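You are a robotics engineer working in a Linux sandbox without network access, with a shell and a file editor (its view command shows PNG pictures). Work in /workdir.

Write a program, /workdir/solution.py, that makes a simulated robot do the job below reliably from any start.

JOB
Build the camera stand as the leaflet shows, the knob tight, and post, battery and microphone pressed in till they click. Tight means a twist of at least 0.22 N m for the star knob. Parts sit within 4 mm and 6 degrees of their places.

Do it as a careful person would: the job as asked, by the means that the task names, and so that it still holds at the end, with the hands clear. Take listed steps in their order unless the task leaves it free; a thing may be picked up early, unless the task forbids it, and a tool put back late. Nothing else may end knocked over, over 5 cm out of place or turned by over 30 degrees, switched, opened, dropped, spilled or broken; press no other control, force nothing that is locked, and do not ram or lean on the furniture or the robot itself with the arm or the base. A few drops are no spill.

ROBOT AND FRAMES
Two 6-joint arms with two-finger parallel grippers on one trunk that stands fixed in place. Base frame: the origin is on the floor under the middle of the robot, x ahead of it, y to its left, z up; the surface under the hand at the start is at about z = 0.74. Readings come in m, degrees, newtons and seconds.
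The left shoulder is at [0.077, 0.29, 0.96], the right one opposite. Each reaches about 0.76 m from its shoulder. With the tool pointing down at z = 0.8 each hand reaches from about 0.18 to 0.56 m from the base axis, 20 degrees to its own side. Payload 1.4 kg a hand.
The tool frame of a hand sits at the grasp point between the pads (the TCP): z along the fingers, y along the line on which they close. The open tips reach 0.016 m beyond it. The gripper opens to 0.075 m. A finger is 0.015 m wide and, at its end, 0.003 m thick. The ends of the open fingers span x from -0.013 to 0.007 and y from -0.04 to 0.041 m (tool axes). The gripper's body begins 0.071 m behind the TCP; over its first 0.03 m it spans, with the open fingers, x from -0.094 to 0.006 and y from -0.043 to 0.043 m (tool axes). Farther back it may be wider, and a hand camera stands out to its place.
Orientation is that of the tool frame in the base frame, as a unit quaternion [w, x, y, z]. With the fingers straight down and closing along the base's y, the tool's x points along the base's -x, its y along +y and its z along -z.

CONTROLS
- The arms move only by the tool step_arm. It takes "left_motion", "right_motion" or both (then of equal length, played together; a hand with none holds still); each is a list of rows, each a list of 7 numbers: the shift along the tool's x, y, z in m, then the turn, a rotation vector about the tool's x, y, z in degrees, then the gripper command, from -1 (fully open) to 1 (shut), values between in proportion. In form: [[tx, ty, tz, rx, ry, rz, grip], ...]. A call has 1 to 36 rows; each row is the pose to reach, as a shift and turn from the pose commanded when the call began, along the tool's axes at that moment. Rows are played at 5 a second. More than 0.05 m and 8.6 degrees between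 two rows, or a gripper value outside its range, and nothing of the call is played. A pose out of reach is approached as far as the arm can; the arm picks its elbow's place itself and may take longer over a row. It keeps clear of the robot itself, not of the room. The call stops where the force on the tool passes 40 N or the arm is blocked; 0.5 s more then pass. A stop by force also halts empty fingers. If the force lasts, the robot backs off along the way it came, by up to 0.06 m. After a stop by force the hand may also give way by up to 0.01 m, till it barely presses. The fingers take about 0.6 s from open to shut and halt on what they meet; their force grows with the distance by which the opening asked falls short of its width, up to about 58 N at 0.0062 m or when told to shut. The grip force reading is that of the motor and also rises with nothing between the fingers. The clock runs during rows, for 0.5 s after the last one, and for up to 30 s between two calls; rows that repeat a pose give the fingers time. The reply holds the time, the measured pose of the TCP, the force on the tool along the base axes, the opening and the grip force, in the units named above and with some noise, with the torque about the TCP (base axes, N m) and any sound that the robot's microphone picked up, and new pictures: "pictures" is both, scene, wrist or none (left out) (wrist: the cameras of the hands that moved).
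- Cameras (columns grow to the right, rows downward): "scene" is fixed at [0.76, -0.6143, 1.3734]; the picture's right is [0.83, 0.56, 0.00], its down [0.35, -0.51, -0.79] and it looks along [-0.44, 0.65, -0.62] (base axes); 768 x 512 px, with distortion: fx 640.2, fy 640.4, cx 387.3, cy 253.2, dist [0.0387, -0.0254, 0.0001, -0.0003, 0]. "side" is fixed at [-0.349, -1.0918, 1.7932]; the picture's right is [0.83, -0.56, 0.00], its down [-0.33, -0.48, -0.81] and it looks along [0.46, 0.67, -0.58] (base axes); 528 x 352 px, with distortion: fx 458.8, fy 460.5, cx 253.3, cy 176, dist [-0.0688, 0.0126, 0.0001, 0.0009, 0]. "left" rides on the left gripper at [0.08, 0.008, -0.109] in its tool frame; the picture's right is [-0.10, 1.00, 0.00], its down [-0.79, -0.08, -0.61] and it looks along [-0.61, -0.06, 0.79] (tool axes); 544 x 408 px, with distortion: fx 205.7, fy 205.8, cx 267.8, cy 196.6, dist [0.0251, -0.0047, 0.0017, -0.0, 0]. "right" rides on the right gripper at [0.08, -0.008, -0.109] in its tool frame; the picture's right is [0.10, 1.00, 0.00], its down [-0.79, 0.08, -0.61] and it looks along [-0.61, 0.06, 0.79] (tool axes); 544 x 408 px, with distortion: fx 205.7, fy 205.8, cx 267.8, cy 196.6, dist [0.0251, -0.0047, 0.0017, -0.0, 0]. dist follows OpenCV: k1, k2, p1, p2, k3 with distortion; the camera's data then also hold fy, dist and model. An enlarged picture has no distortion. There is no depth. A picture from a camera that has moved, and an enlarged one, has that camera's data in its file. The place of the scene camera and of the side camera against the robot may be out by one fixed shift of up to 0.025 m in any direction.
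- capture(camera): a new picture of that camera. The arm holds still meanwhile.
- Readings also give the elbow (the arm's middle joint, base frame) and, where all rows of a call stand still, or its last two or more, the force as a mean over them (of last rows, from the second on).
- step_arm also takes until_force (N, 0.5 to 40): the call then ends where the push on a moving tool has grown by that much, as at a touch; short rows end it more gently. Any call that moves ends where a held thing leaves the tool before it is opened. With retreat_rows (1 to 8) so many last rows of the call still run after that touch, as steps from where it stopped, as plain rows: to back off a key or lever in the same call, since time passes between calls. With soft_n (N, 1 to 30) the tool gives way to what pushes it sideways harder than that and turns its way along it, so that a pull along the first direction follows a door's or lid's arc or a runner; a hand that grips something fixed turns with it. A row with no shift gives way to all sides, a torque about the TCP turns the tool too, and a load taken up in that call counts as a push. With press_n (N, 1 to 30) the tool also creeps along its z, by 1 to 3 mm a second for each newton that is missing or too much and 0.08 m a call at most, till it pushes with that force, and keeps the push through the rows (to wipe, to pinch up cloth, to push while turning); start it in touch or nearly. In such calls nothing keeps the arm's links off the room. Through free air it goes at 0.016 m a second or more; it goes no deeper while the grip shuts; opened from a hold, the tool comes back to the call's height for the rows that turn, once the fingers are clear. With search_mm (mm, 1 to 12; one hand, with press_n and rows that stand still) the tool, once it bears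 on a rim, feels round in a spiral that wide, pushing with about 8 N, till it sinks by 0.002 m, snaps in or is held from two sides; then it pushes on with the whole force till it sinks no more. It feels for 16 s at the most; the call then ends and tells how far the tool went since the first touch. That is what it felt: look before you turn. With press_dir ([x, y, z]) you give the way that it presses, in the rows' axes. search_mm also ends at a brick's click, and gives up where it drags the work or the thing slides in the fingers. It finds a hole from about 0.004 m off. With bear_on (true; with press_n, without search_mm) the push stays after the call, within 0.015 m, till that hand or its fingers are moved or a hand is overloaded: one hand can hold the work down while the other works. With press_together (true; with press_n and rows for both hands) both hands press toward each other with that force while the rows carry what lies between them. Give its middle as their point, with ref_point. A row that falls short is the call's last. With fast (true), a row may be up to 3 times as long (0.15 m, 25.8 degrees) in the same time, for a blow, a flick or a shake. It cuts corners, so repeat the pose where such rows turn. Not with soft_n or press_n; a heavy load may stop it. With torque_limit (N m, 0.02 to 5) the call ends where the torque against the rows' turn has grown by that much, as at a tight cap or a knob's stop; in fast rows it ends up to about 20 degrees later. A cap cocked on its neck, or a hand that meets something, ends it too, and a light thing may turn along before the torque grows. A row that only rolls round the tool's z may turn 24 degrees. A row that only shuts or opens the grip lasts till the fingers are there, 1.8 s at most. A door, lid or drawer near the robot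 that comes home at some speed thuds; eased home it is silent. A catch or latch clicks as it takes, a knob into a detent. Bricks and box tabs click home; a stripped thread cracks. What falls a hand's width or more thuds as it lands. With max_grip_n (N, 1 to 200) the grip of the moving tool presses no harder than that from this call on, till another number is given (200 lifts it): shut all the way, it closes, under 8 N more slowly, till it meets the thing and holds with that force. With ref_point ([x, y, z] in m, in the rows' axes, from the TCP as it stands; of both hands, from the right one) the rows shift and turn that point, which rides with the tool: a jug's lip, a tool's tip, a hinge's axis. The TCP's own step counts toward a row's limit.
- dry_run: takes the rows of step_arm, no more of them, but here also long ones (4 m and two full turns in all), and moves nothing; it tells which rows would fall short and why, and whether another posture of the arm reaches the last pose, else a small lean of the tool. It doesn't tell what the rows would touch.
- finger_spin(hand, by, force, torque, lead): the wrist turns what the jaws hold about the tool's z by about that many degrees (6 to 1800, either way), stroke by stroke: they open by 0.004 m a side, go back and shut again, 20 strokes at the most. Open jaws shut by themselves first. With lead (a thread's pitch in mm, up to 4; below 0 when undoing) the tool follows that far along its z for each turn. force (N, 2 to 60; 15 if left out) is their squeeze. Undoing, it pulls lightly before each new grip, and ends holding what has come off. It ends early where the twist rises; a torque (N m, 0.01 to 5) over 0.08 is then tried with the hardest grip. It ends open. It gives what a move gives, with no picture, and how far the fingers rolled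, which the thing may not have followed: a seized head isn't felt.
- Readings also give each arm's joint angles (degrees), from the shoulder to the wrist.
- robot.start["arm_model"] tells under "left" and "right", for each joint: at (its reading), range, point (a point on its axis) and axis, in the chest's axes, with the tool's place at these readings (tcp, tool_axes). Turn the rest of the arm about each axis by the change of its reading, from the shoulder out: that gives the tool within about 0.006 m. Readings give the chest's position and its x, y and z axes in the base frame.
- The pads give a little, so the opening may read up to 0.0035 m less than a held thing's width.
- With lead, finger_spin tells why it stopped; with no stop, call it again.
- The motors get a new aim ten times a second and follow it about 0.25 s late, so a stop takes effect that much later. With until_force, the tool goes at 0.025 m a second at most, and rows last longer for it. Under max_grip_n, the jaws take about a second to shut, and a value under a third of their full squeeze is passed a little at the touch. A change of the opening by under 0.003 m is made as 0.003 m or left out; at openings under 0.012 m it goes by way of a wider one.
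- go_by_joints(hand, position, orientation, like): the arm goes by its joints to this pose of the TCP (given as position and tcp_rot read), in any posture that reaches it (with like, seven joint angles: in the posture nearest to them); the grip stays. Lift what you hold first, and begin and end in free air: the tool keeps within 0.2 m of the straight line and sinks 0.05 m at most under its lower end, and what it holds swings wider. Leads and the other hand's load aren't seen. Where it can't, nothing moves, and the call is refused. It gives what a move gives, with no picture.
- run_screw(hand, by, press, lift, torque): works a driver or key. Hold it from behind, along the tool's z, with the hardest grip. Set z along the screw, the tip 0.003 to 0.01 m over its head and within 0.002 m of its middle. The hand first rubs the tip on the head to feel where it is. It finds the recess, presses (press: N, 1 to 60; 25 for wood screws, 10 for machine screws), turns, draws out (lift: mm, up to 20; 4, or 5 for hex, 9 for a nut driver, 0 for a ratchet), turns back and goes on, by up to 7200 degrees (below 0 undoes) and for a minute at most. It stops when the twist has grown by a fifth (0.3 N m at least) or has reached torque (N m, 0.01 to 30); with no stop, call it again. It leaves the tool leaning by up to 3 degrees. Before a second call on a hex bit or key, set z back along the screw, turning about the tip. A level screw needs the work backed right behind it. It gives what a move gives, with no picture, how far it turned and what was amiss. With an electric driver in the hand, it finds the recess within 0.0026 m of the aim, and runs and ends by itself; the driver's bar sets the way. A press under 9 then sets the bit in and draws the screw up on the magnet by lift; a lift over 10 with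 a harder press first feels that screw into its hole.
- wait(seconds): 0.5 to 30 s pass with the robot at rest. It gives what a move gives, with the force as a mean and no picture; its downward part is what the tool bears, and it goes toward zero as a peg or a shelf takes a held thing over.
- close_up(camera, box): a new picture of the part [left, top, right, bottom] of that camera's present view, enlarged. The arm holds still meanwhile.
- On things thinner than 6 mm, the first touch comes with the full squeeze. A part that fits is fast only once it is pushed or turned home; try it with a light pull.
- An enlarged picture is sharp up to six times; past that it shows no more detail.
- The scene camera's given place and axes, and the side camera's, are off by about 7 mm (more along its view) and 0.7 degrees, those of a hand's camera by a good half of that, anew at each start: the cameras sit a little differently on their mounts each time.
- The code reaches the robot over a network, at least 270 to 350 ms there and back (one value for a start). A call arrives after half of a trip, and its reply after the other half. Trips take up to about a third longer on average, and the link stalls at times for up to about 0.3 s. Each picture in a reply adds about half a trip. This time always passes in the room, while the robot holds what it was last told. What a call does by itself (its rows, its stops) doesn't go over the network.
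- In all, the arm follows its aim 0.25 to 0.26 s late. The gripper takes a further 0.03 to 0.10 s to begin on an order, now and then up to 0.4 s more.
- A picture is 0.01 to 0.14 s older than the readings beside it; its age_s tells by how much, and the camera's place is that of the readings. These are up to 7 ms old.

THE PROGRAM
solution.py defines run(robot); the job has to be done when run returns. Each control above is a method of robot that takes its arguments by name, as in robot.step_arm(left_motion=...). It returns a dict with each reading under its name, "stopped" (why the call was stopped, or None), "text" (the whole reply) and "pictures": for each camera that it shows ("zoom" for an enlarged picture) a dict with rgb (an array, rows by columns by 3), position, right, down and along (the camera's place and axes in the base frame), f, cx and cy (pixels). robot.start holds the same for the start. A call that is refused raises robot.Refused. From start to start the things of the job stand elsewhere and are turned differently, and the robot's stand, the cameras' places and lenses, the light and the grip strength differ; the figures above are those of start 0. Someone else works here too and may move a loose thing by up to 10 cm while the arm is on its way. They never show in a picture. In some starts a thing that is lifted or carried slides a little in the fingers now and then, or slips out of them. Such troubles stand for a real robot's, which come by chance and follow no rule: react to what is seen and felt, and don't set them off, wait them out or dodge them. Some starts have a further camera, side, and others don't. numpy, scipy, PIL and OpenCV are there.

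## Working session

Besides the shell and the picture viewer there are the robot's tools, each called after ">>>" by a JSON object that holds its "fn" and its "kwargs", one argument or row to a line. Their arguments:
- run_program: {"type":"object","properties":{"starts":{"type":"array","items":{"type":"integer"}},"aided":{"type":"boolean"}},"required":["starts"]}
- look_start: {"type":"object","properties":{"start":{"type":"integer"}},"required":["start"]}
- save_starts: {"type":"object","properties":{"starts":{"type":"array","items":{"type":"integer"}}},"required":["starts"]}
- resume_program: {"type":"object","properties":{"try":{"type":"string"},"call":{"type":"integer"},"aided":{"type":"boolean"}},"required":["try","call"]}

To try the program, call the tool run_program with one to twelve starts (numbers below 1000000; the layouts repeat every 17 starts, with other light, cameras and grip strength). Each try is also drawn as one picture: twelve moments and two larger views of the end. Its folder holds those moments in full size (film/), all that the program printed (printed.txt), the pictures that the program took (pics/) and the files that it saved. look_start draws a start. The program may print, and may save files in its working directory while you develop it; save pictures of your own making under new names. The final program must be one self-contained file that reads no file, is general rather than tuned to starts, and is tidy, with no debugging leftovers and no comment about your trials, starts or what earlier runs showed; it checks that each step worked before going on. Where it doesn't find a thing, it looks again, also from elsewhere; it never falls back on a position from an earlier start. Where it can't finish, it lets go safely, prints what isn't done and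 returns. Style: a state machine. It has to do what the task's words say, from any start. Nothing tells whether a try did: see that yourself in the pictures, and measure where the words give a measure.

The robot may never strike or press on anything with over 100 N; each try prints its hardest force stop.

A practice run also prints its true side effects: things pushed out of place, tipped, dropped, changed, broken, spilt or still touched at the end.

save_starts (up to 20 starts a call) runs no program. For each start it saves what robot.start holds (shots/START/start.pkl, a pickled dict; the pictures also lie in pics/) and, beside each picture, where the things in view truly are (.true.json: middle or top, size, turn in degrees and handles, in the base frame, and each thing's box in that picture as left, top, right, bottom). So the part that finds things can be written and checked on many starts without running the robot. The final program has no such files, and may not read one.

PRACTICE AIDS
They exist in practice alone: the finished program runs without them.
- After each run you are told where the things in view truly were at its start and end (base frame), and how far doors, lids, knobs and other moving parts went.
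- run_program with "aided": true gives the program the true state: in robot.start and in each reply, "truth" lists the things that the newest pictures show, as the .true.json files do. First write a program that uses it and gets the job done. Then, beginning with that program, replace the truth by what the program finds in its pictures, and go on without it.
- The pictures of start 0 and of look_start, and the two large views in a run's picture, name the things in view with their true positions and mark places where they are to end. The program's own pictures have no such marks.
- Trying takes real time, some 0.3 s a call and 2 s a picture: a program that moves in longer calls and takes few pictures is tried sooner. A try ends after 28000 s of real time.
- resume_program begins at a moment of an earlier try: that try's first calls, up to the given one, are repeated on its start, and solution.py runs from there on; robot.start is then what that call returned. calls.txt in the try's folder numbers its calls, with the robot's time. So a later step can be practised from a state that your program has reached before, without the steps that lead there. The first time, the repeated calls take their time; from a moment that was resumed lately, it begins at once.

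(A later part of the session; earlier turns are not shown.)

```bash
cd /workdir/dev; cat src/j_job.py
```

```text
# ----------------------------------------------------------------- the job

MOST_SETBACKS = 12
KNOB_TORQUE, KNOB_PITCH, THREAD = 0.58, 1.25 * MM, 2200 * DEG


class Builder:
    """The state machine: each state does one thing, checks that it worked, and returns the next state."""

    def __init__(self, robot):
        self.robot, self.belief = robot, Belief()
        self.hands = Hands(robot, self.belief)
        self.sight = Sight(robot, self.belief, self.hands.openings)
        self.planner = Planner(self.belief)
        self.arms = Arms(self.hands, self.planner)
        self.finder = Finder(self.sight, self.arms)
        self.mounted, self.foreseen, self.tight = set(), set(), False
        self.name, self.plan, self.side = None, None, "left"
        self.ahead, self.lay_down = (), False
        self.stroke, self.screwed = None, 0.0
        self.setbacks = self.hitches = self.tries = self.strokes = 0

    def run(self):
        state = self.survey
        state = TRACE.get("resume") or state  #dev
        while state:
            trace_state(self, state)  #dev
            try:
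                state = state()
            except (Mishap, self.robot.Refused) as trouble:
                trace("!! MISHAP", trouble)  #dev
                self.setbacks += 1
                state = self.recover if self.setbacks < MOST_SETBACKS + 3 else self.give_up

    # ---- what the states share

    def cameras(self):
        return self.side, "scene", other(self.side), "side"

    def seat(self, height=0.0):
        """The pose of the part in hand at this height over its seat."""
        part = PARTS[self.name]
        return self.belief.where(part.host) @ part.seat @ shift(z=height) @ self.plan.likeness

    def tool_for(self, T):
        """The tool's pose that puts the part in hand at T."""
        return T @ inv(self.belief.value[self.name])

    def misplacement(self):
        """How far the part in hand is from its seat: a twist in the seat's axes."""
        likeness = inv(self.plan.likeness)
        return untwist(inv(self.seat() @ likeness) @ self.belief.where(self.name) @ likeness)

    def foot(self):
        """The point of the part that goes into its seat first."""
        return (self.belief.where(self.name) @ inv(self.plan.likeness))[:3, 3]

    def over_seat(self):
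        return (self.plan.spot is None and PARTS[self.name].host in self.belief
                and norm(self.misplacement()[:2]) < 15 * MM)

    def clicked(self):
        return PARTS[self.name].clicks and self.hands.heard("snap", "click")

    def inspect(self, wide=False):
        """Looks at the part in hand and at what it goes on, from two sides at least, and gives its misplacement."""
        name, part = self.name, PARTS[self.name]
        hosts = [part.host] + [STEPS[STEPS.index(name) - 1]] * (name in ("spacer", "arm", "knob"))
        mouth = (self.seat(part.tight) @ inv(self.plan.likeness))[:3, 3]
        points = self.sight.corners(name)
        points = np.vstack([mouth, points if wide else points[np.linalg.norm(points - mouth, axis=1) < 0.045]])
        held, below = [], []
        for camera in self.cameras():
            if camera in self.sight.frames and min(held.count(True), below.count(True)) < 2:
                seen = self.sight.look(camera, [name] + hosts, points, 0.035 if wide else 0.02, carried=wide)
                held.append(seen[name])
                below.append(any(seen.get(host) for host in hosts) or seen[part.host])
        if True not in below and False in below:
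            self.find_stand()
        if wide and True not in held and self.sight.confirm(name, self.cameras(), widen=2.5) is False:
            self.lay_down = True
            raise Mishap(f"the {name} is not seen in the hand")
        miss = self.misplacement()
        trace("misplaced", miss[:3] * 1e3, miss[3:] / DEG, "sigma", np.sqrt(np.diag(self.belief.doubt(part.host, name)[1]))[:3] * 1e3, held, below)  #dev
        return miss

    def find_stand(self):
        if not self.sight.confirm("plate", self.cameras(), 2, widen=3.0):
            self.belief.forget("plate")
            raise Mishap("the plate is not where it was")

    def lift_off(self):
        """Lifts the part in hand clear of its seat, as far as the arm reaches."""
        here, room = self.belief.where(self.side), self.planner.room(self.side)
        for rise in np.arange(PARTS[self.name].clear + HOVER - self.misplacement()[2], 0, -2 * MM):
            if joint_room(room.joints(shift(z=rise) @ here)) > 0:
                return self.hands.line(self.side, shift(z=rise) @ here, 0.15)

    def let_go(self, parent):
        name, side, hands = self.name, self.side, self.hands
        hands.masses[side] = hands.widths[side] = 0.0
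        hands.relax(side)
        self.belief.attach(name, parent)
        self.belief.loosen(name, spread(1, 1, 1.2, 1.5, 1.5, 1.5))
        hands.set_opening(side, opening_for(self.plan.width, self.belief.where(side)))
        with suppress(Mishap):
            self.arms.back_off(side)

    # ---- choosing what to do

    def survey(self):
        self.finder.survey(self.robot.start["pictures"])
        for name in PARTS:
            if name not in self.belief:
                self.finder.search(name)
        trace_truth(self.belief)  #dev
        return self.next_step

    def next_step(self):
        to_do = [name for name in STEPS if name not in self.mounted]
        self.ahead, self.lay_down = (), False
        if self.setbacks >= MOST_SETBACKS:
            return self.give_up
        if "plate" not in self.belief:
            self.name = "plate"
            return self.search
        if "knob" in self.mounted and not self.tight:
            return self.tighten
        if not to_do:
            return self.finish
        self.name = to_do[0]
        self.finder.review()
        return self.look_ahead if self.name in self.belief else self.search

    def search(self):
        if self.finder.search(self.name):
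            return self.next_step
        if self.name in STEPS and self.find_on_seat((0.0,)):
            return self.check_seat
        self.setbacks += 3
        raise Mishap(f"the {self.name} is not found")

    def look_ahead(self):
        """Fetches a later part now if the stand will be in its way by then."""
        for k in range(STEPS.index(self.name) + 1, len(STEPS)):
            name = STEPS[k]
            if name not in self.foreseen and all(n in self.belief for n in STEPS[:k + 1]):
                self.foreseen.add(name)
                if self.planner.plan(name, seated=STEPS[:k]) is None:
                    self.name, self.ahead, self.lay_down = name, STEPS[:k], True
                    break
        return self.choose

    def choose(self):
        name = self.name
        if name in self.sight.marks:
            self.finder.make_out(name)
        self.plan = self.planner.plan(name, None, self.ahead, self.lay_down)
        if self.plan is None and self.ahead:
            return self.next_step
        self.plan = self.plan or self.planner.nudge(name)
        if self.plan is None:
            self.belief.forget(name)
            self.setbacks += 1
            raise Mishap(f"no way to take the {name}")
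        self.side = self.plan.side
        stations = self.planner.stations(name, self.plan, self.planner.room(self.side))
        self.arms.make_way(self.side, stations, [T[:3, 3] for T in stations[1::2]])
        return self.approach

    # ---- taking a part

    def find_again(self, enough):
        """Makes sure that the part still lies where it did, and gives the tool's pose to take it."""
        name, belief = self.name, self.belief
        if not self.sight.confirm(name, self.cameras(), enough, border=0.03):
            belief.forget(name)
            raise Mishap(f"the {name} is not where it was")
        return self.plan.pick(belief.where(name))

    def approach(self):
        """Brings the open fingers round the part. The grasp counts as failed till it holds."""
        name, plan, side, hands = self.name, self.plan, self.side, self.hands
        self.planner.failed.append((name, side, self.belief.where(name) @ plan.grasp))
        planned, opening = plan.pick(self.belief.where(name)), plan.opening(self.belief.where(name))
        self.arms.open_to(side, opening)
        room = self.planner.room(side)
        self.arms.travel(side, room.joints(room.way_out(planned, opening)))
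        self.sight.overview(side)
        pick = self.find_again(2)
        if (norm(pick[:3, 3] - planned[:3, 3]) > 0.025 or angle_of(inv(planned) @ pick) > 25 * DEG
                or np.isinf(self.planner.room(side).close_quarters(name, pick, plan.width, opening, LIFT, -1.5 * MM))):
            raise Mishap(f"the {name} cannot be taken as planned")
        hands.line(side, pick @ shift(z=-26 * MM))
        pick = self.find_again(1)
        for allowed in (2.0, 2.6, 3.5):
            hands.settle(side, pick)
            pick = self.find_again(1)
            miss = untwist(inv(pick) @ self.belief.where(side))
            trace("pick miss", miss[:3] * 1e3, miss[3:] / DEG)  #dev
            if norm(miss[:3] * [1, 0.6, 1]) < allowed * MM and norm(miss[3:]) < 1.4 * allowed * DEG:
                return self.push if isinstance(plan, Nudge) else self.grasp
        raise Mishap(f"the hand does not get to the {name}")

    def push(self):
        """Pushes a hemmed-in part into the open, and looks where it has got to."""
        name, side, belief, push = self.name, self.side, self.belief, self.plan.push
        belief.value[name] = self.plan.spot
        belief.forget(name)
        self.setbacks += 1
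        self.hands.line(side, shift(*push) @ belief.where(side), 0.08)
        self.hands.line(side, shift(*RUN_UP * (Z - unit(push))) @ belief.where(side), 0.2)
        self.arms.back_off(side)
        self.finder.search(name, True)
        return self.next_step

    def grasp(self):
        name, plan, side, belief, hands = self.name, self.plan, self.side, self.belief, self.hands
        pick, rise = plan.pick(belief.where(name)), self.planner.lift_for(name)
        miss = untwist(inv(belief.where(side)) @ pick)
        hands.set_opening(side, 0)
        trace("grasped", hands.openings[side], plan.width)  #dev
        if abs(hands.openings[side] - plan.width + MM) > 3.5 * MM:
            hands.set_opening(side, plan.opening(belief.where(name)))
            belief.loosen(name, spread(3, 3, 1, 1, 1, 5))
            raise Mishap(f"the fingers did not close on the {name} as planned")
        self.planner.failed.pop()
        held = twist(miss * [1, 0, 1, 0, 1, 0]) @ inv(plan.grasp)
        A = adjoint(inv(held))
        belief.put(name, side, held, A @ spread(1.5, 0.4, 1.5, 1, 2.5, 1.5) @ A.T * (1 + 8 * abs(plan.skew)))
        hands.masses[side], hands.widths[side] = PARTS[name].mass, hands.openings[side]
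        hands.sounds, self.tries, self.hitches = "", 0, 0
        hands.line(side, shift(z=rise) @ belief.where(side), 0.2)
        return self.carry

    def carry(self):
        name, side = self.name, self.side
        if not self.sight.confirm(name, self.cameras(), 2, border=0.03, carried=True):
            self.sight.confirm(name, self.cameras(), 2, widen=2.5)
        plan = self.planner.plan(name, self.plan, self.ahead, self.lay_down)
        if plan is None and self.hitches:
            self.foreseen.discard(name)
            plan = self.planner.parking(name, self.plan)
        if plan is None:
            self.lay_down = bool(self.ahead)
            raise Mishap(f"no way on with the {name}")
        self.plan = plan
        stations = self.planner.stations(name, plan, self.planner.room(side))
        self.arms.make_way(side, stations, [stations[-1][:3, 3]])
        self.arms.travel(side, self.hands.joints(side, stations[2]))
        self.sight.overview(side)
        return self.align if plan.spot is None else self.set_down

    def set_down(self):
        name, spot, belief = self.name, self.plan.spot, self.belief
        self.sight.confirm(name, self.cameras(), 2)
        with suppress(Stop):
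            self.hands.line(self.side, self.tool_for(shift(z=-1.5 * MM) @ spot), 0.08, rock=True)
        self.let_go(None)
        T = PARTS[name].laid(spot, belief.where(name))
        belief.put(name, None, T, about(T, apply(T, PARTS[name].shape.centre), spread(3, 3, 0.5, 0.5, 0.5, 4)))
        if self.tries or not self.sight.confirm(name, self.cameras(), 2):
            belief.forget(name)
            self.finder.search(name, True)
        self.setbacks += not self.ahead
        return self.next_step

    # ---- mounting it

    def align(self):
        """Brings the part right over its seat."""
        miss = self.inspect(True)
        slid = untwist(self.belief.value[self.name] @ self.plan.grasp)
        if norm(slid[:3]) > 4 * MM or norm(slid[3:]) > 5 * DEG:
            raise Mishap(f"the {self.name} has slid in the fingers")
        if norm(miss[:2]) > 30 * MM or norm(miss[3:]) > 15 * DEG:
            raise Mishap(f"the {self.name} is not over its seat")
        height = PARTS[self.name].clear + 4 * MM
        for _ in range(3):
            self.hands.settle(self.side, self.tool_for(self.seat(height)))
            miss = self.inspect()
            if norm(miss[:2]) < 2.5 * MM and abs(miss[2] - height) < 4 * MM and norm(miss[3:]) < 2 * DEG:
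                break
        return self.insert

    def entered(self, miss):
        depth = PARTS[self.name].tight - miss[2]
        return depth > (1.2 if norm(miss[:2]) < 1.2 * MM else 2.4) * MM

    def insert(self):
        """Lowers the part onto the mouth of its fit and feels its way in; failing that, lifts it for another try."""
        side, part, hands = self.side, PARTS[self.name], self.hands
        mouth, aside = self.seat(part.tight - MM), np.zeros(3)
        hands.line(side, self.tool_for(mouth), 0.05, rock=True)
        trace("sunk", self.misplacement()[:3] * 1e3, hands.forces[side])  #dev
        for least, most in ((0.3, 1.5), (1, 3.5), (2.5, 6)):
            hands.feel(side, self.tool_for(shift(*aside) @ mouth), self.foot(), least * MM, most * MM)
            trace("wiggled", self.misplacement()[:3] * 1e3, hands.forces[side])  #dev
            if self.entered(self.misplacement()):
                break
            aside += 0.6 * ((mouth @ inv(self.plan.likeness))[:3, 3] - self.foot()) * [1, 1, 0]
        if self.misplacement()[2] > part.tight - 5 * MM and not self.entered(self.inspect()):
            return self.withdraw
        return self.lower if part.tight > 14 * MM else self.press if part.clicks else self.release

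    def lower(self):
        """Slides the part down a long fit."""
        side, part, hands = self.side, PARTS[self.name], self.hands
        hands.line(side, self.tool_for(self.seat(-2 * MM)), 0.1, rock=True)
        trace("home", self.misplacement()[:3] * 1e3, hands.forces[side])  #dev
        if self.misplacement()[2] > (6 if part.clicks else 3) * MM:
            hands.feel(side, self.tool_for(self.seat(self.misplacement()[2] - 3 * MM)), self.foot(), MM, 4 * MM)
            hands.line(side, self.tool_for(self.seat(-2 * MM)), 0.1, rock=True)
            trace("home", self.misplacement()[:3] * 1e3, hands.forces[side])  #dev
            self.belief.loosen(self.name, 0.3 * self.sight.slack(self.name)[1])
            if self.inspect()[2] > 9 * MM:
                return self.withdraw
        return self.press if part.clicks else self.release

    def withdraw(self):
        self.lift_off()
        self.tries += 1
        if self.tries % 3 == 0:
            self.lay_down = self.tries % 6 == 0
            raise Mishap(f"the {self.name} does not go in")
        return self.align

    def press(self):
        """Presses harder and harder till the part clicks."""
        for force in (19, 23, 27, 31):
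            if not self.clicked():
                with suppress(Stop):
                    self.hands.press(self.side, self.foot(), force)
                trace("push", force, self.misplacement()[:3] * 1e3, self.misplacement()[3:] / DEG, self.hands.sounds)  #dev
        if not self.clicked():
            self.lay_down = self.hitches >= 2
            raise Mishap(f"the {self.name} did not click")
        return self.release

    def release(self):
        self.belief.relabel(self.name, inv(self.plan.likeness))
        self.let_go(PARTS[self.name].host)
        for camera in (self.side, "scene"):
            self.sight.look(camera, [self.name, PARTS[self.name].host])
        return self.check_seat

    def check_seat(self):
        """A part that is not down in its seat, or has not clicked, stays on the list and is taken up again."""
        name, part, belief = self.name, PARTS[self.name], self.belief
        miss = untwist(inv(part.seat) @ belief.value[name])
        trace("seated", name, miss[:3] * 1e3, miss[3:] / DEG)  #dev
        trace_truth(belief)  #dev
        down = (norm(miss[:2]) < 4 * MM and miss[2] < (10.5 if name == "knob" else 5) * MM
                and norm(miss[3:5 if name == "knob" else 6]) < 6 * DEG)
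        if not (self.clicked() if part.clicks else down):
            self.setbacks += 1
            return self.next_step
        belief.observe(part.host, name, part.seat, part.play)
        self.mounted.add(name)
        self.hands.sounds, self.setbacks = "", 0
        return self.next_step

    # ---- tightening the knob

    def tighten(self):
        """Brings a hand to the knob, for strokes as long as it can make."""
        self.name = "knob"
        side, stroke = self.planner.stroke()
        if side is None:
            raise Mishap("no hand can turn the knob")
        self.side, self.stroke, self.strokes = side, stroke, 0
        trace("stroke", self.side, len(self.stroke), np.degrees(np.arccos(-self.stroke[0][2, 2])))  #dev
        self.arms.make_way(side, [self.round_knob(angle) for angle in np.linspace(0, self.sweep(), 5)],
                           [self.belief.where("knob")[:3, 3]])
        self.arms.open_to(side, KNOB_OPENING)
        room = self.planner.room(side)
        self.arms.travel(side, room.joints(room.way_out(self.round_knob(0), KNOB_OPENING)))
        self.sight.overview(side)
        self.find_knob()
        self.hands.line(side, self.round_knob(0))
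        return self.turn

    def sweep(self):
        return (len(self.stroke) - 1) * 10 * DEG

    def round_knob(self, angle):
        """The tool's pose at this angle of a stroke."""
        return pose(rz(-angle), self.belief.where("knob")[:3, 3]) @ self.stroke[0]

    def sweep_to(self, start, end, pace, **options):
        angles = np.linspace(start, end, int(abs(end - start) / (10 * DEG)) + 2)[1:]
        self.hands.move(self.side, [self.hands.joints(self.side, self.round_knob(a)) for a in angles], pace, **options)

    def find_knob(self):
        if not self.sight.confirm("knob", self.cameras(), 2):
            self.find_stand()

    def grip_knob(self):
        hands, side = self.hands, self.side
        if self.strokes % 4 == 0:
            self.find_knob()
        miss = untwist(inv(self.round_knob(0)) @ self.belief.where(side))
        trace("knob", self.strokes, untwist(inv(PARTS["knob"].seat) @ self.belief.value["knob"])[:3] * 1e3, "plate", self.belief.where("plate")[:2, 3] * 1e3, round(yaw_of(self.belief.where("plate")) / DEG, 1), "off", miss[:3] * 1e3)  #dev
        if norm(miss[:3]) > 2.5 * MM:
            hands.settle(side, self.round_knob(0))
        hands.set_opening(side, 0)
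        self.strokes += 1
        self.belief.loosen("knob", spread(0.05, 0.05, 0.3, 0.1, 0.1, 6))
        if abs(hands.openings[side] - 38 * MM) > 3 * MM:
            hands.set_opening(side, KNOB_OPENING)
            if self.sight.confirm("knob", self.cameras(), widen=2.5) is False:
                self.find_stand()
                self.belief.forget("knob")
                self.mounted.remove("knob")
                self.screwed = 0.0
            raise Mishap("the fingers did not close on the knob")

    def note_turn(self, angle):
        """The knob has turned with the hand since that stood at this angle of its stroke; gives the new angle."""
        belief = self.belief
        turned = -rotvec(belief.where(self.side) @ inv(self.round_knob(angle)))[2]
        belief.value["knob"] = belief.value["knob"] @ pose(rz(-turned), -KNOB_PITCH * turned / (2 * np.pi) * Z)
        self.screwed += turned
        return angle + turned

    def turn(self):
        """One stroke. Near the end of the thread, or once the knob resists, it goes in steps and reads the twist."""
        hands, side = self.hands, self.side
        self.grip_knob()
        angle, twist_felt, stopped = 0.0, 0.0, False
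        while angle < self.sweep() - 4 * DEG and twist_felt < KNOB_TORQUE:
            wary = stopped or twist_felt > 0.25
            step = 7 * DEG if wary else max(THREAD - self.screwed, 18 * DEG)
            try:
                self.sweep_to(angle, min(angle + step, self.sweep()), 0.5 if wary else 0.9, force=-4 * Z,
                              **({"torque_limit": 0.5} if step > 30 * DEG else {}))
                stopped, twist_felt = False, hands.torques[side][2]
            except Stop as stop:
                if "torque" not in str(stop):
                    raise
                stopped = True
            finally:
                angle = self.note_turn(angle)
            trace("turned", round(angle / DEG), round(self.screwed / DEG), hands.torques[side], hands.forces[side])  #dev
        if twist_felt > 0.25:
            hands.relax(side)
        hands.set_opening(side, KNOB_OPENING)
        if twist_felt >= KNOB_TORQUE:
            return self.check_knob
        if self.screwed > 1.6 * THREAD:
            self.screwed = THREAD
            raise Mishap("the knob does not come tight")
        self.sweep_to(angle, 0, 1.0)
        return self.turn

    def check_knob(self):
        """The knob has to be down on the arm; lamp and arm stand straight under it."""
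        belief = self.belief
        self.arms.back_off(self.side)
        for name in ("lamp", "spacer", "arm"):
            belief.put(name, "post", PARTS[name].seat, spread(0.3, 0.3, 0.3, 0.5, 0.5, 1))
        for camera in (self.side, "scene"):
            self.sight.look(camera, ["arm", "knob", "lamp"], border=0.03)
        height = belief.between("arm", "knob")[0][2, 3] - 20 * MM
        trace("knob height", height * 1e3)  #dev
        if height > 3.5 * MM:
            raise Mishap("the knob resists but is not down")
        self.tight, self.setbacks = True, 0
        return self.next_step

    # ---- setbacks and the end

    def recover(self):
        """Gets the hand clear after a mishap, and finds out whether it still holds its part."""
        side, hands = self.side, self.hands
        hands.pause()
        name = self.arms.held(side)
        if name is None:
            if hands.grips[side] == 1:
                hands.set_opening(side, KNOB_OPENING)
            with suppress(Mishap):
                self.arms.back_off(side)
            return self.next_step
        if self.over_seat() and self.clicked():
            return self.release
        if hands.has_lost(side):
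            return self.retrieve
        if self.over_seat():
            self.lift_off()
        if "plate" not in self.belief and not self.finder.search("plate"):
            raise Mishap("the plate is not found")
        self.hitches += 1
        self.lay_down |= self.hitches == 5 or self.setbacks >= MOST_SETBACKS
        return self.carry

    def retrieve(self):
        """Seeks a part that has slipped out of the hand: on its seat, if it was over that, and round about."""
        name, side = self.name, self.side
        heights = (0.0, min(self.misplacement()[2], PARTS[name].tight)) if self.over_seat() else ()
        self.belief.forget(name)
        self.hands.set_opening(side, self.plan.width + 5 * MM)
        with suppress(Mishap):
            self.arms.back_off(side)
        if self.find_on_seat(heights):
            return self.check_seat
        self.finder.search(name, True)
        return self.next_step

    def find_on_seat(self, heights):
        name, part, belief = self.name, PARTS[self.name], self.belief
        last = belief.where(name) if name in belief.value else None
        for height in heights if part.host in belief else ():
            belief.put(name, part.host, part.seat @ shift(z=height), spread(1.5, 1.5, 7, 3, 3, 6))
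            if self.sight.confirm(name, self.cameras(), 2, border=0.03, widen=0):
                return True
            belief.put(name, None, belief.where(name) if last is None else last, ON_TABLE)
            belief.forget(name)
        return False

    def lower_and_let_go(self):
        room, T = self.planner.room(self.side), self.belief.where(self.side)
        load = apply(self.belief.value[self.name], PARTS[self.name].skin)
        while joint_room(room.joints(T)) > 2 * DEG and min(room.gaps(room.joints(T), self.plan.width, load)) > 0:
            T = shift(z=-2 * MM) @ T
        with suppress(Mishap):
            self.hands.line(self.side, T, 0.15)
        self.let_go(None)

    def give_up(self):
        with suppress(Mishap, self.robot.Refused):
            if self.arms.held(self.side):
                self.lower_and_let_go()
        self.arms.park()
        left = [f"the {name} is not mounted" for name in STEPS if name not in self.mounted]
        print("Not done:", ", ".join(left + ["the knob is not tight"] * (not self.tight)))

    def finish(self):
        """Takes the hands clear, and looks once more at the parts that nothing holds down."""
        self.arms.park()
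        for name in ("camera", "battery", "microphone"):
            if self.sight.confirm(name, ("scene", "side", *SIDE), widen=2.5) is False:
                trace("not on its seat", name)  #dev
                self.belief.forget(name)
                if self.finder.search(name, True):
                    self.mounted.remove(name)
                    return self.next_step
                self.arms.park()
                print(f"Not sure: the {name} was mounted, but is not seen in its place")
                break
        trace("DONE")  #dev
        return None


def run(robot):
    Builder(robot).run()
```

```bash
cd /workdir/dev; sed -n 286,470p src/g_plan.py; cat base.py | head -80; cat n1.py; cat x_117.py; cat build.py
```

```text
        for k in np.argsort(costs)[:np.isfinite(costs).sum()]:
            q = self.joints(poses[k])
            things, table = self.gaps(q, opening)
            if things > 0.03 and table > 0.1:
                yield q


class Grasps:
    """All the ways to hold a part: tool poses in its frame, with the width between the pads and a drawback."""

    PAD = np.array([(x, 0, z) for x in range(-6, 7, 3) for z in range(0, 16, 3)]) * MM

    def __init__(self, part):
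        self.part, found = part, []
        for (place, line, width, cost), sign, (depth, drawback) in product(part.grips, (-1, 1), GRIP_DEPTHS):
            y = sign * line
            for pitch in np.arange(48) * 7.5 * DEG:
                z = rot(y * pitch) @ -Z
                x = np.cross(y, z)
                G = pose(np.array([x, y, z]).T, place - depth * z + (12 * MM - depth) / 3 * x)
                if (any((rest @ S @ G)[2, 2] < -0.2 for rest in part.rests for S in part.likenesses[:8])
                        and self.fits(G, width)):
                    total = cost + drawback + self.snugness(G, width)
                    found += [np.r_[(S @ G).ravel(), width, total] for S in part.likenesses]
        found = np.array(found)
        found = found[np.unique(np.round(found[:, :16], 4) + 0.0, axis=0, return_index=True)[1]]
        self.poses, self.widths, self.costs = found[:, :16].reshape(-1, 4, 4), found[:, 16], found[:, 17]
        self.steepest = 0.6 if len(part.turns) > 12 else 0.2

    def gap(self, G, balls):
        return (self.part.shape.distance(apply(G, balls[:, :3])) - balls[:, 3]).min()

    def fits(self, G, width):
        """Whether the hand has room round the part itself."""
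        return self.gap(G, np.vstack([finger_points(width + 2 * MM), HAND_BALLS + [0, 0, 0, 2 * MM]])) > -MM

    def snugness(self, G, width):
        """The drawback of fingers that come close to another piece of the part, or of pads that barely bear."""
        wide = self.gap(G, finger_points(width + SPARE_OPENING))
        shut = self.gap(G @ shift(-3 * MM, 0, 3 * MM), finger_points(width + 2 * MM))
        return 0.4 * max(3 - wide / MM, 0) + 0.8 * max(-shut / MM, 0) + 4 * max(0.25 - self.purchase(G, width), 0)

    def purchase(self, G, width):
        """The share of the pads that bears on the part."""
        pads = (apply(G, self.PAD + sign * (width / 2 - 3.4 * MM) * Y) for sign in (-1, 1))
        return min((self.part.shape.distance(pad) < 0).mean() for pad in pads)

    def add(self, G, width, cost):
        self.poses = np.concatenate([self.poses, [G]])
        self.widths, self.costs = np.append(self.widths, width), np.append(self.costs, cost)

    def suit(self, T):
        """Which of them come from above and keep the hand off the floor, for the part at this pose."""
        tools = T @ self.poses
        tips = np.array([(7, 0, 15, 1), (-5, 0, 15, 1), (-17, 0, 0, 1)]) * [MM, MM, MM, 1]
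        slope = np.abs(tools[:, 2, 1])
        lowest = (tools[:, 2] @ tips.T).min(1) - slope * (self.widths / 2 + 5 * MM)
        floor = max(TABLE, apply(T, self.part.shape.corners)[:, 2].min() - MM)
        body = (tools[:, 2, :3] @ HAND_BALLS[:, :3].T - HAND_BALLS[:, 3]).min(1) + tools[:, 2, 3]
        return ((tools[:, 2, 2] < -0.2) & (slope < self.steepest) & (lowest > floor + 0.8 * MM)
                & (body > TABLE + 3 * MM))


class Plan:
    """One carry of a part: by which hand, how held, and where to (a likeness of its seat, or a spot on the table).

    A small part may be taken askew by a turn about the upright; it comes round as the fingers close.
    """

    def __init__(self, side, grasp, width, cost, skew, likeness, spot):
        self.side, self.grasp, self.width, self.cost, self.skew = side, grasp, width, cost, skew
        self.likeness, self.spot = likeness, spot

    def pick(self, here):
        return askew(here @ self.grasp, self.skew)

    def opening(self, here):
        return opening_for(self.width, here @ self.grasp, self.skew)


class Nudge(Plan):
    """A push by a level shift, with the fingertips together; its grasp is the tool's pose behind the part."""

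    def __init__(self, side, here, behind, push):
        super().__init__(side, inv(here) @ behind, NUDGE_OPENING, 0.0, 0.0, None, shift(*push) @ here)
        self.push = push

    def opening(self, here):
        return self.width


def askew(tools, skew):
    turned = tools.copy()
    turned[..., :3, :3] = rz(skew) @ tools[..., :3, :3]
    return turned


def opening_for(width, tool, skew=0.0):
    """How wide to come at a part; less so where one finger is nearer to the table than the other."""
    spare = SPARE_OPENING if abs(tool[2, 1]) < 0.2 else SPARE_OPENING / 2
    return min(width / np.cos(skew) + spare + 0.02 * abs(np.tan(skew)), FULL_OPENING)


class Planner:
    """Chooses hands and grasps, with stops on the table where one grasp cannot serve from pick to seat."""

    def __init__(self, belief):
        self.belief = belief
        self.ground, self.grasps, self.failed = Ground(), {}, []

    def room(self, side, seated=(), alone=False):
        """The room for an arm; alone, the other arm is taken to be as far out of the way as it goes."""
        return Room(self.belief, self.ground, side, seated, PERCHES[other(side)][-1] if alone else None)

    def lift_for(self, name):
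        """How far a part has to rise to come well free of what it stands in."""
        parent = self.belief.parent[name]
        return LIFT + (0 if parent is None or parent in SIDE else 50 * MM if parent == "block" else PARTS[name].clear)

    def spots(self, name, rest, rooms):
        """Poses on free, known table for a part in this resting pose, each with a drawback for close neighbours."""
        part, free = PARTS[name], self.ground.free()
        skin = apply(rest, part.skin[::len(part.skin) // 40 + 1])
        places = [np.array([x, y, TABLE]) for x in np.arange(0.25, 0.6, 0.03) for y in np.arange(-0.33, 0.34, 0.035)]
        places = [p for p in places if self.ground.carries(p + 0.025 * np.array([X, -X, Y, -Y]), free)]
        tries = [pose(rz(yaw), place) for place in places for yaw in np.arange(0, part.period(rest) - 0.01, 15 * DEG)]
        found = []
        for k in np.random.default_rng(0).permutation(len(tries)):
            points = apply(tries[k], skin)
            if self.ground.carries(points, free):
                gap = min(room.gap_to_things(np.c_[points, np.zeros(len(points))], [name]) for room in rooms)
                if gap > 0.012:
                    found.append((tries[k] @ rest, max(0.0, 1 - gap / 0.04)))
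            if len(found) == 260:
                break
        return found

    def plan(self, name, held=None, seated=(), early=False):
        """The next carry of a part that lies somewhere or is held (as by that plan); None if there is no way.

        With `seated`, it plans as if those parts were mounted. With `early` as well, the part is first
        taken to a spot now, from where it can be mounted then.
        """
        if name not in self.grasps:
            self.grasps[name] = Grasps(PARTS[name])
        plan = self.cheapest(name, held, seated, early)
        if plan is None and held is None and early == bool(seated) and self.improvise(name):
            plan = self.cheapest(name, held, seated, early)
        return plan

    def cheapest(self, name, held, seated, early):
        search, rests = Search(self, name, held, seated, early), list(PARTS[name].stops)
        for _ in range(6):
            best = search.best()
            while rests and (best is None or best[0] > (LAST_RESORT if search.spots else REGRASP_COST + 2)):
                search.add_spots(rests.pop(0))
                best = search.best()
            if best is None or (seated and not early) or self.passable(name, best[1]):
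                break
            trace("no route for", name, best[1].side, round(float(best[0]), 2))  #dev
            search.discourage(best[1])
            best = None
        trace("plan", name, len(seated), early, best and (best[1].side, round(float(best[0]), 2), round(float(best[1].width), 4), (best[1].grasp[:3, 3] * 1e3).round().tolist(), "skew", round(best[1].skew / DEG), "tilt", round(np.degrees(np.arccos(-(search.here @ best[1].grasp)[2, 2]))), None if best[1].spot is None else best[1].spot[:2, 3].round(2).tolist()))  #dev

    def parking(self, name, held):
        """A carry that puts a held part down anywhere, in any resting pose, whatever is to come after."""
        part, room = PARTS[name], self.room(held.side, (), True)
        grasp = self.belief.between(name, held.side)[0]
        spots = [(T @ S, drawback) for rest in part.rests for T, drawback in self.spots(name, rest, [room])
                 for S in part.likenesses if (rest @ S @ grasp)[2, 2] < -0.2]
        costs = [room.strain(T @ grasp) + drawback + 4 * abs((T @ grasp)[2, 1]) for T, drawback in spots]
        roomy = (spots[k][0] for k in np.argsort(costs)[:np.isfinite(costs).sum()] if np.isfinite(
            room.close_quarters(name, spots[k][0] @ grasp, held.width, held.width + SPARE_OPENING / 2, LIFT, -MM)))
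        plans = (Plan(held.side, grasp, held.width, held.cost, 0.0, None, T) for T in islice(roomy, 6))
        return next((plan for plan in plans if self.passable(name, plan)), None)

    def skews(self, name):
        """The turns by which a part may be taken askew; it has to be small and to lie free."""
        part = PARTS[name]
        if part.shape.radius > 0.06 or self.belief.parent[name] is not None:
            return np.zeros(1)
        return np.radians([0, -10, 10, -20, 20] + [-35, 35] * (len(part.turns) > 12))

    def improvise(self, name):
import sys,glob,pickle,time,os
for f in sorted(glob.glob('/workdir/dev/src/*.py')): exec(compile(open(f).read(),f,'exec'))
np.set_printoptions(precision=2,suppress=True,linewidth=200)
sys.path.insert(0,'/workdir');from tile import tile
def true_pose(truth,n):
    t=[t for t in truth if t['name']==TRUE[n][0]]
    if not t: return None
    return pose(rz(t[0]['yaw']*DEG),t[0]['centre'])@shift(*-np.array(TRUE[n][1])*MM)
def overlay(view,m,T,gamma=0.7,im=None):
    if im is None: im=np.ascontiguousarray((255*(view.rgb/255.)**gamma).astype(np.uint8))
    _,px,n,o=m.samples(T,3000)
    for p,k in zip(px,o): cv2.circle(im,tuple(np.round(p*16).astype(int)),14,(0,255,0) if k else (0,255,255),-1,cv2.LINE_AA,4)
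    return im
def mount0(h):
    s=SIDE[h];R=np.array([[0.097*s,0.9953,0],[-0.7871,0.0767*s,-0.612],[-0.6091,0.0594*s,0.7909]]).T;u,_,v=np.linalg.svd(R);return pose(u@v,[0.08,-0.008*s,-0.109])
def plot(x,y,w=300,h=200,label=''):
    im=np.full((h,w,3),255,np.uint8);x=np.array(x,float);y=np.array(y,float)
    u=10+(x-x.min())/(np.ptp(x)+1e-9)*(w-20);v=h-14-(y-y.min())/(np.ptp(y)+1e-9)*(h-34)
    P=np.c_[u,v].round().astype(np.int32);cv2.polylines(im,[P],False,(120,120,255),1,cv2.LINE_AA)
    for p in P: cv2.circle(im,tuple(map(int,p)),2,(0,0,0),-1)
    cv2.putText(im,f'{label} y {y.min():.2f}..{y.max():.2f} x {np.ptp(x):.2f}',(25,12),0,.4,(200,0,0),1,cv2.LINE_AA);cv2.rectangle(im,(0,0),(w-1,h-1),(0,0,0))
    return im
import json
def shot(s):
    st=pickle.load(open(f'/workdir/shots/{s}/start.pkl','rb'));tr={}
    for f in glob.glob(f'/workdir/shots/{s}/pics/*.true.json'):
        for t in json.load(open(f))['things']: tr[t['name']]=t
    return st,list(tr.values())
def load(run,call):
    class Rb: pass
    TRACE['robot']=Rb()
    return Un(open(f'/workdir/runs/{run}/st/{call}.pkl','rb')).load()[0]
_load=load
def load(run,call):
    b=_load(run,call)
    if not hasattr(b.belief,'sightings'): b.belief.sightings=[]
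    return b
_load2=load
def load(run,call):
    b=_load2(run,call);fix_old(b);return b
from base import *
b=load('036_start130',461);B=b.belief
TRACE['file']=sys.stdout
print(B.where('block')[:3,3],yaw_of(B.where('block'))/DEG);M=B.where('microphone');print(apply(M,(0,0,.049)),M[:3,2])
off=B.where('block')[:3,3]-[.477,.091,.74];off[2]=0
M=pose(rz(16*DEG))@M;M[:2,3]+=(np.array([.51,.063,0])+off-apply(M,(0,0,.049)))[:2]
B.value['microphone']=M
r=b.planner.room('left',(),True)
while r.distances(apply(M,PARTS['microphone'].skin),'microphone').min()<0: M=shift(.0003*.47,-.0003*.88)@M
B.value['microphone']=M;print(apply(inv(B.where('block'))@M,np.array([(0,0,0),(0,0,.098)]))*1e3)
print('gap',r.distances(apply(M,PARTS['microphone'].skin),'microphone').min())
t=time.time();p=b.planner.plan('microphone');print(p,time.time()-t)
print(np.array(b.planner.pushes('microphone',r))*1e3)
for k in range(3):
    t=time.time();n=b.planner.nudge('microphone');print(n,time.time()-t)
    if not n: break
    B.value['microphone']=shift(*(n.push-RUN_UP*unit(n.push)))@B.value['microphone']
    p=b.planner.plan('microphone');print(p)
    if p: break


def exp_resume(b):
    """Takes up the state of another try at the same start."""
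    h, belief = b.hands, b.belief
    h.note(b.robot.start)
    for side in SIDE:
        h.grips[side] = float(np.clip(1 - 2 * h.openings[side] / FULL_OPENING, -1, 1))
        h.masses[side] = h.widths[side] = 0.0
        h.reset_aim(side)
    belief.loosen("plate", spread(3, 3, 0, 0, 0, 2))
    belief.forget("battery")
    b.side = "right"
    b.finder.search("battery", True)
    return b.next_step
Builder.exp_resume = exp_resume
"""build.py dev [pics moves resume state] [+exp.py] | final : writes /workdir/solution.py"""
import glob,sys,re
extra=[a[1:] for a in sys.argv if a.startswith('+')];sys.argv=[a for a in sys.argv if not a.startswith('+')]
files=sorted(glob.glob('/workdir/dev/src/[a-z]*.py'))+extra;text=''.join(open(f).read() for f in files)
if sys.argv[1]=='dev':
    args=sys.argv[2:4]
    if len(sys.argv)>4: args+=[repr('/workdir/runs/%s/st/%s.pkl'%tuple(sys.argv[4].split(':')))]+[repr(a) for a in sys.argv[5:]]
    text=open('/workdir/dev/src/_dev.py').read()+text.replace('def run(robot):','def real_run(robot):')+'\ndef run(robot): dev_run(robot,%s)\n'%(','.join(args) or 'True')
    text="import os\nfor k in ('OMP_NUM_THREADS','OPENBLAS_NUM_THREADS'): os.environ[k]='1'\n"+text
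else:
    text=''.join(l for l in text.splitlines(True) if not l.rstrip().endswith('#dev'))
    for a,b in (("        miss = self.misplacement()\n        return miss\n","        return self.misplacement()\n"),
                ("        way = room.route(room.joints(lifted), room.joints(above), plan.width, load, TIGHT, 120)\n        return way is not None\n","        return room.route(room.joints(lifted), room.joints(above), plan.width, load, TIGHT, 120) is not None\n"),
                (" as trouble:",":")):
        assert text.count(a)==1,a
        text=text.replace(a,b)
compile(text,'solution.py','exec');open('/workdir/solution.py','w').write(text);print(len(text.splitlines()),'lines')
```

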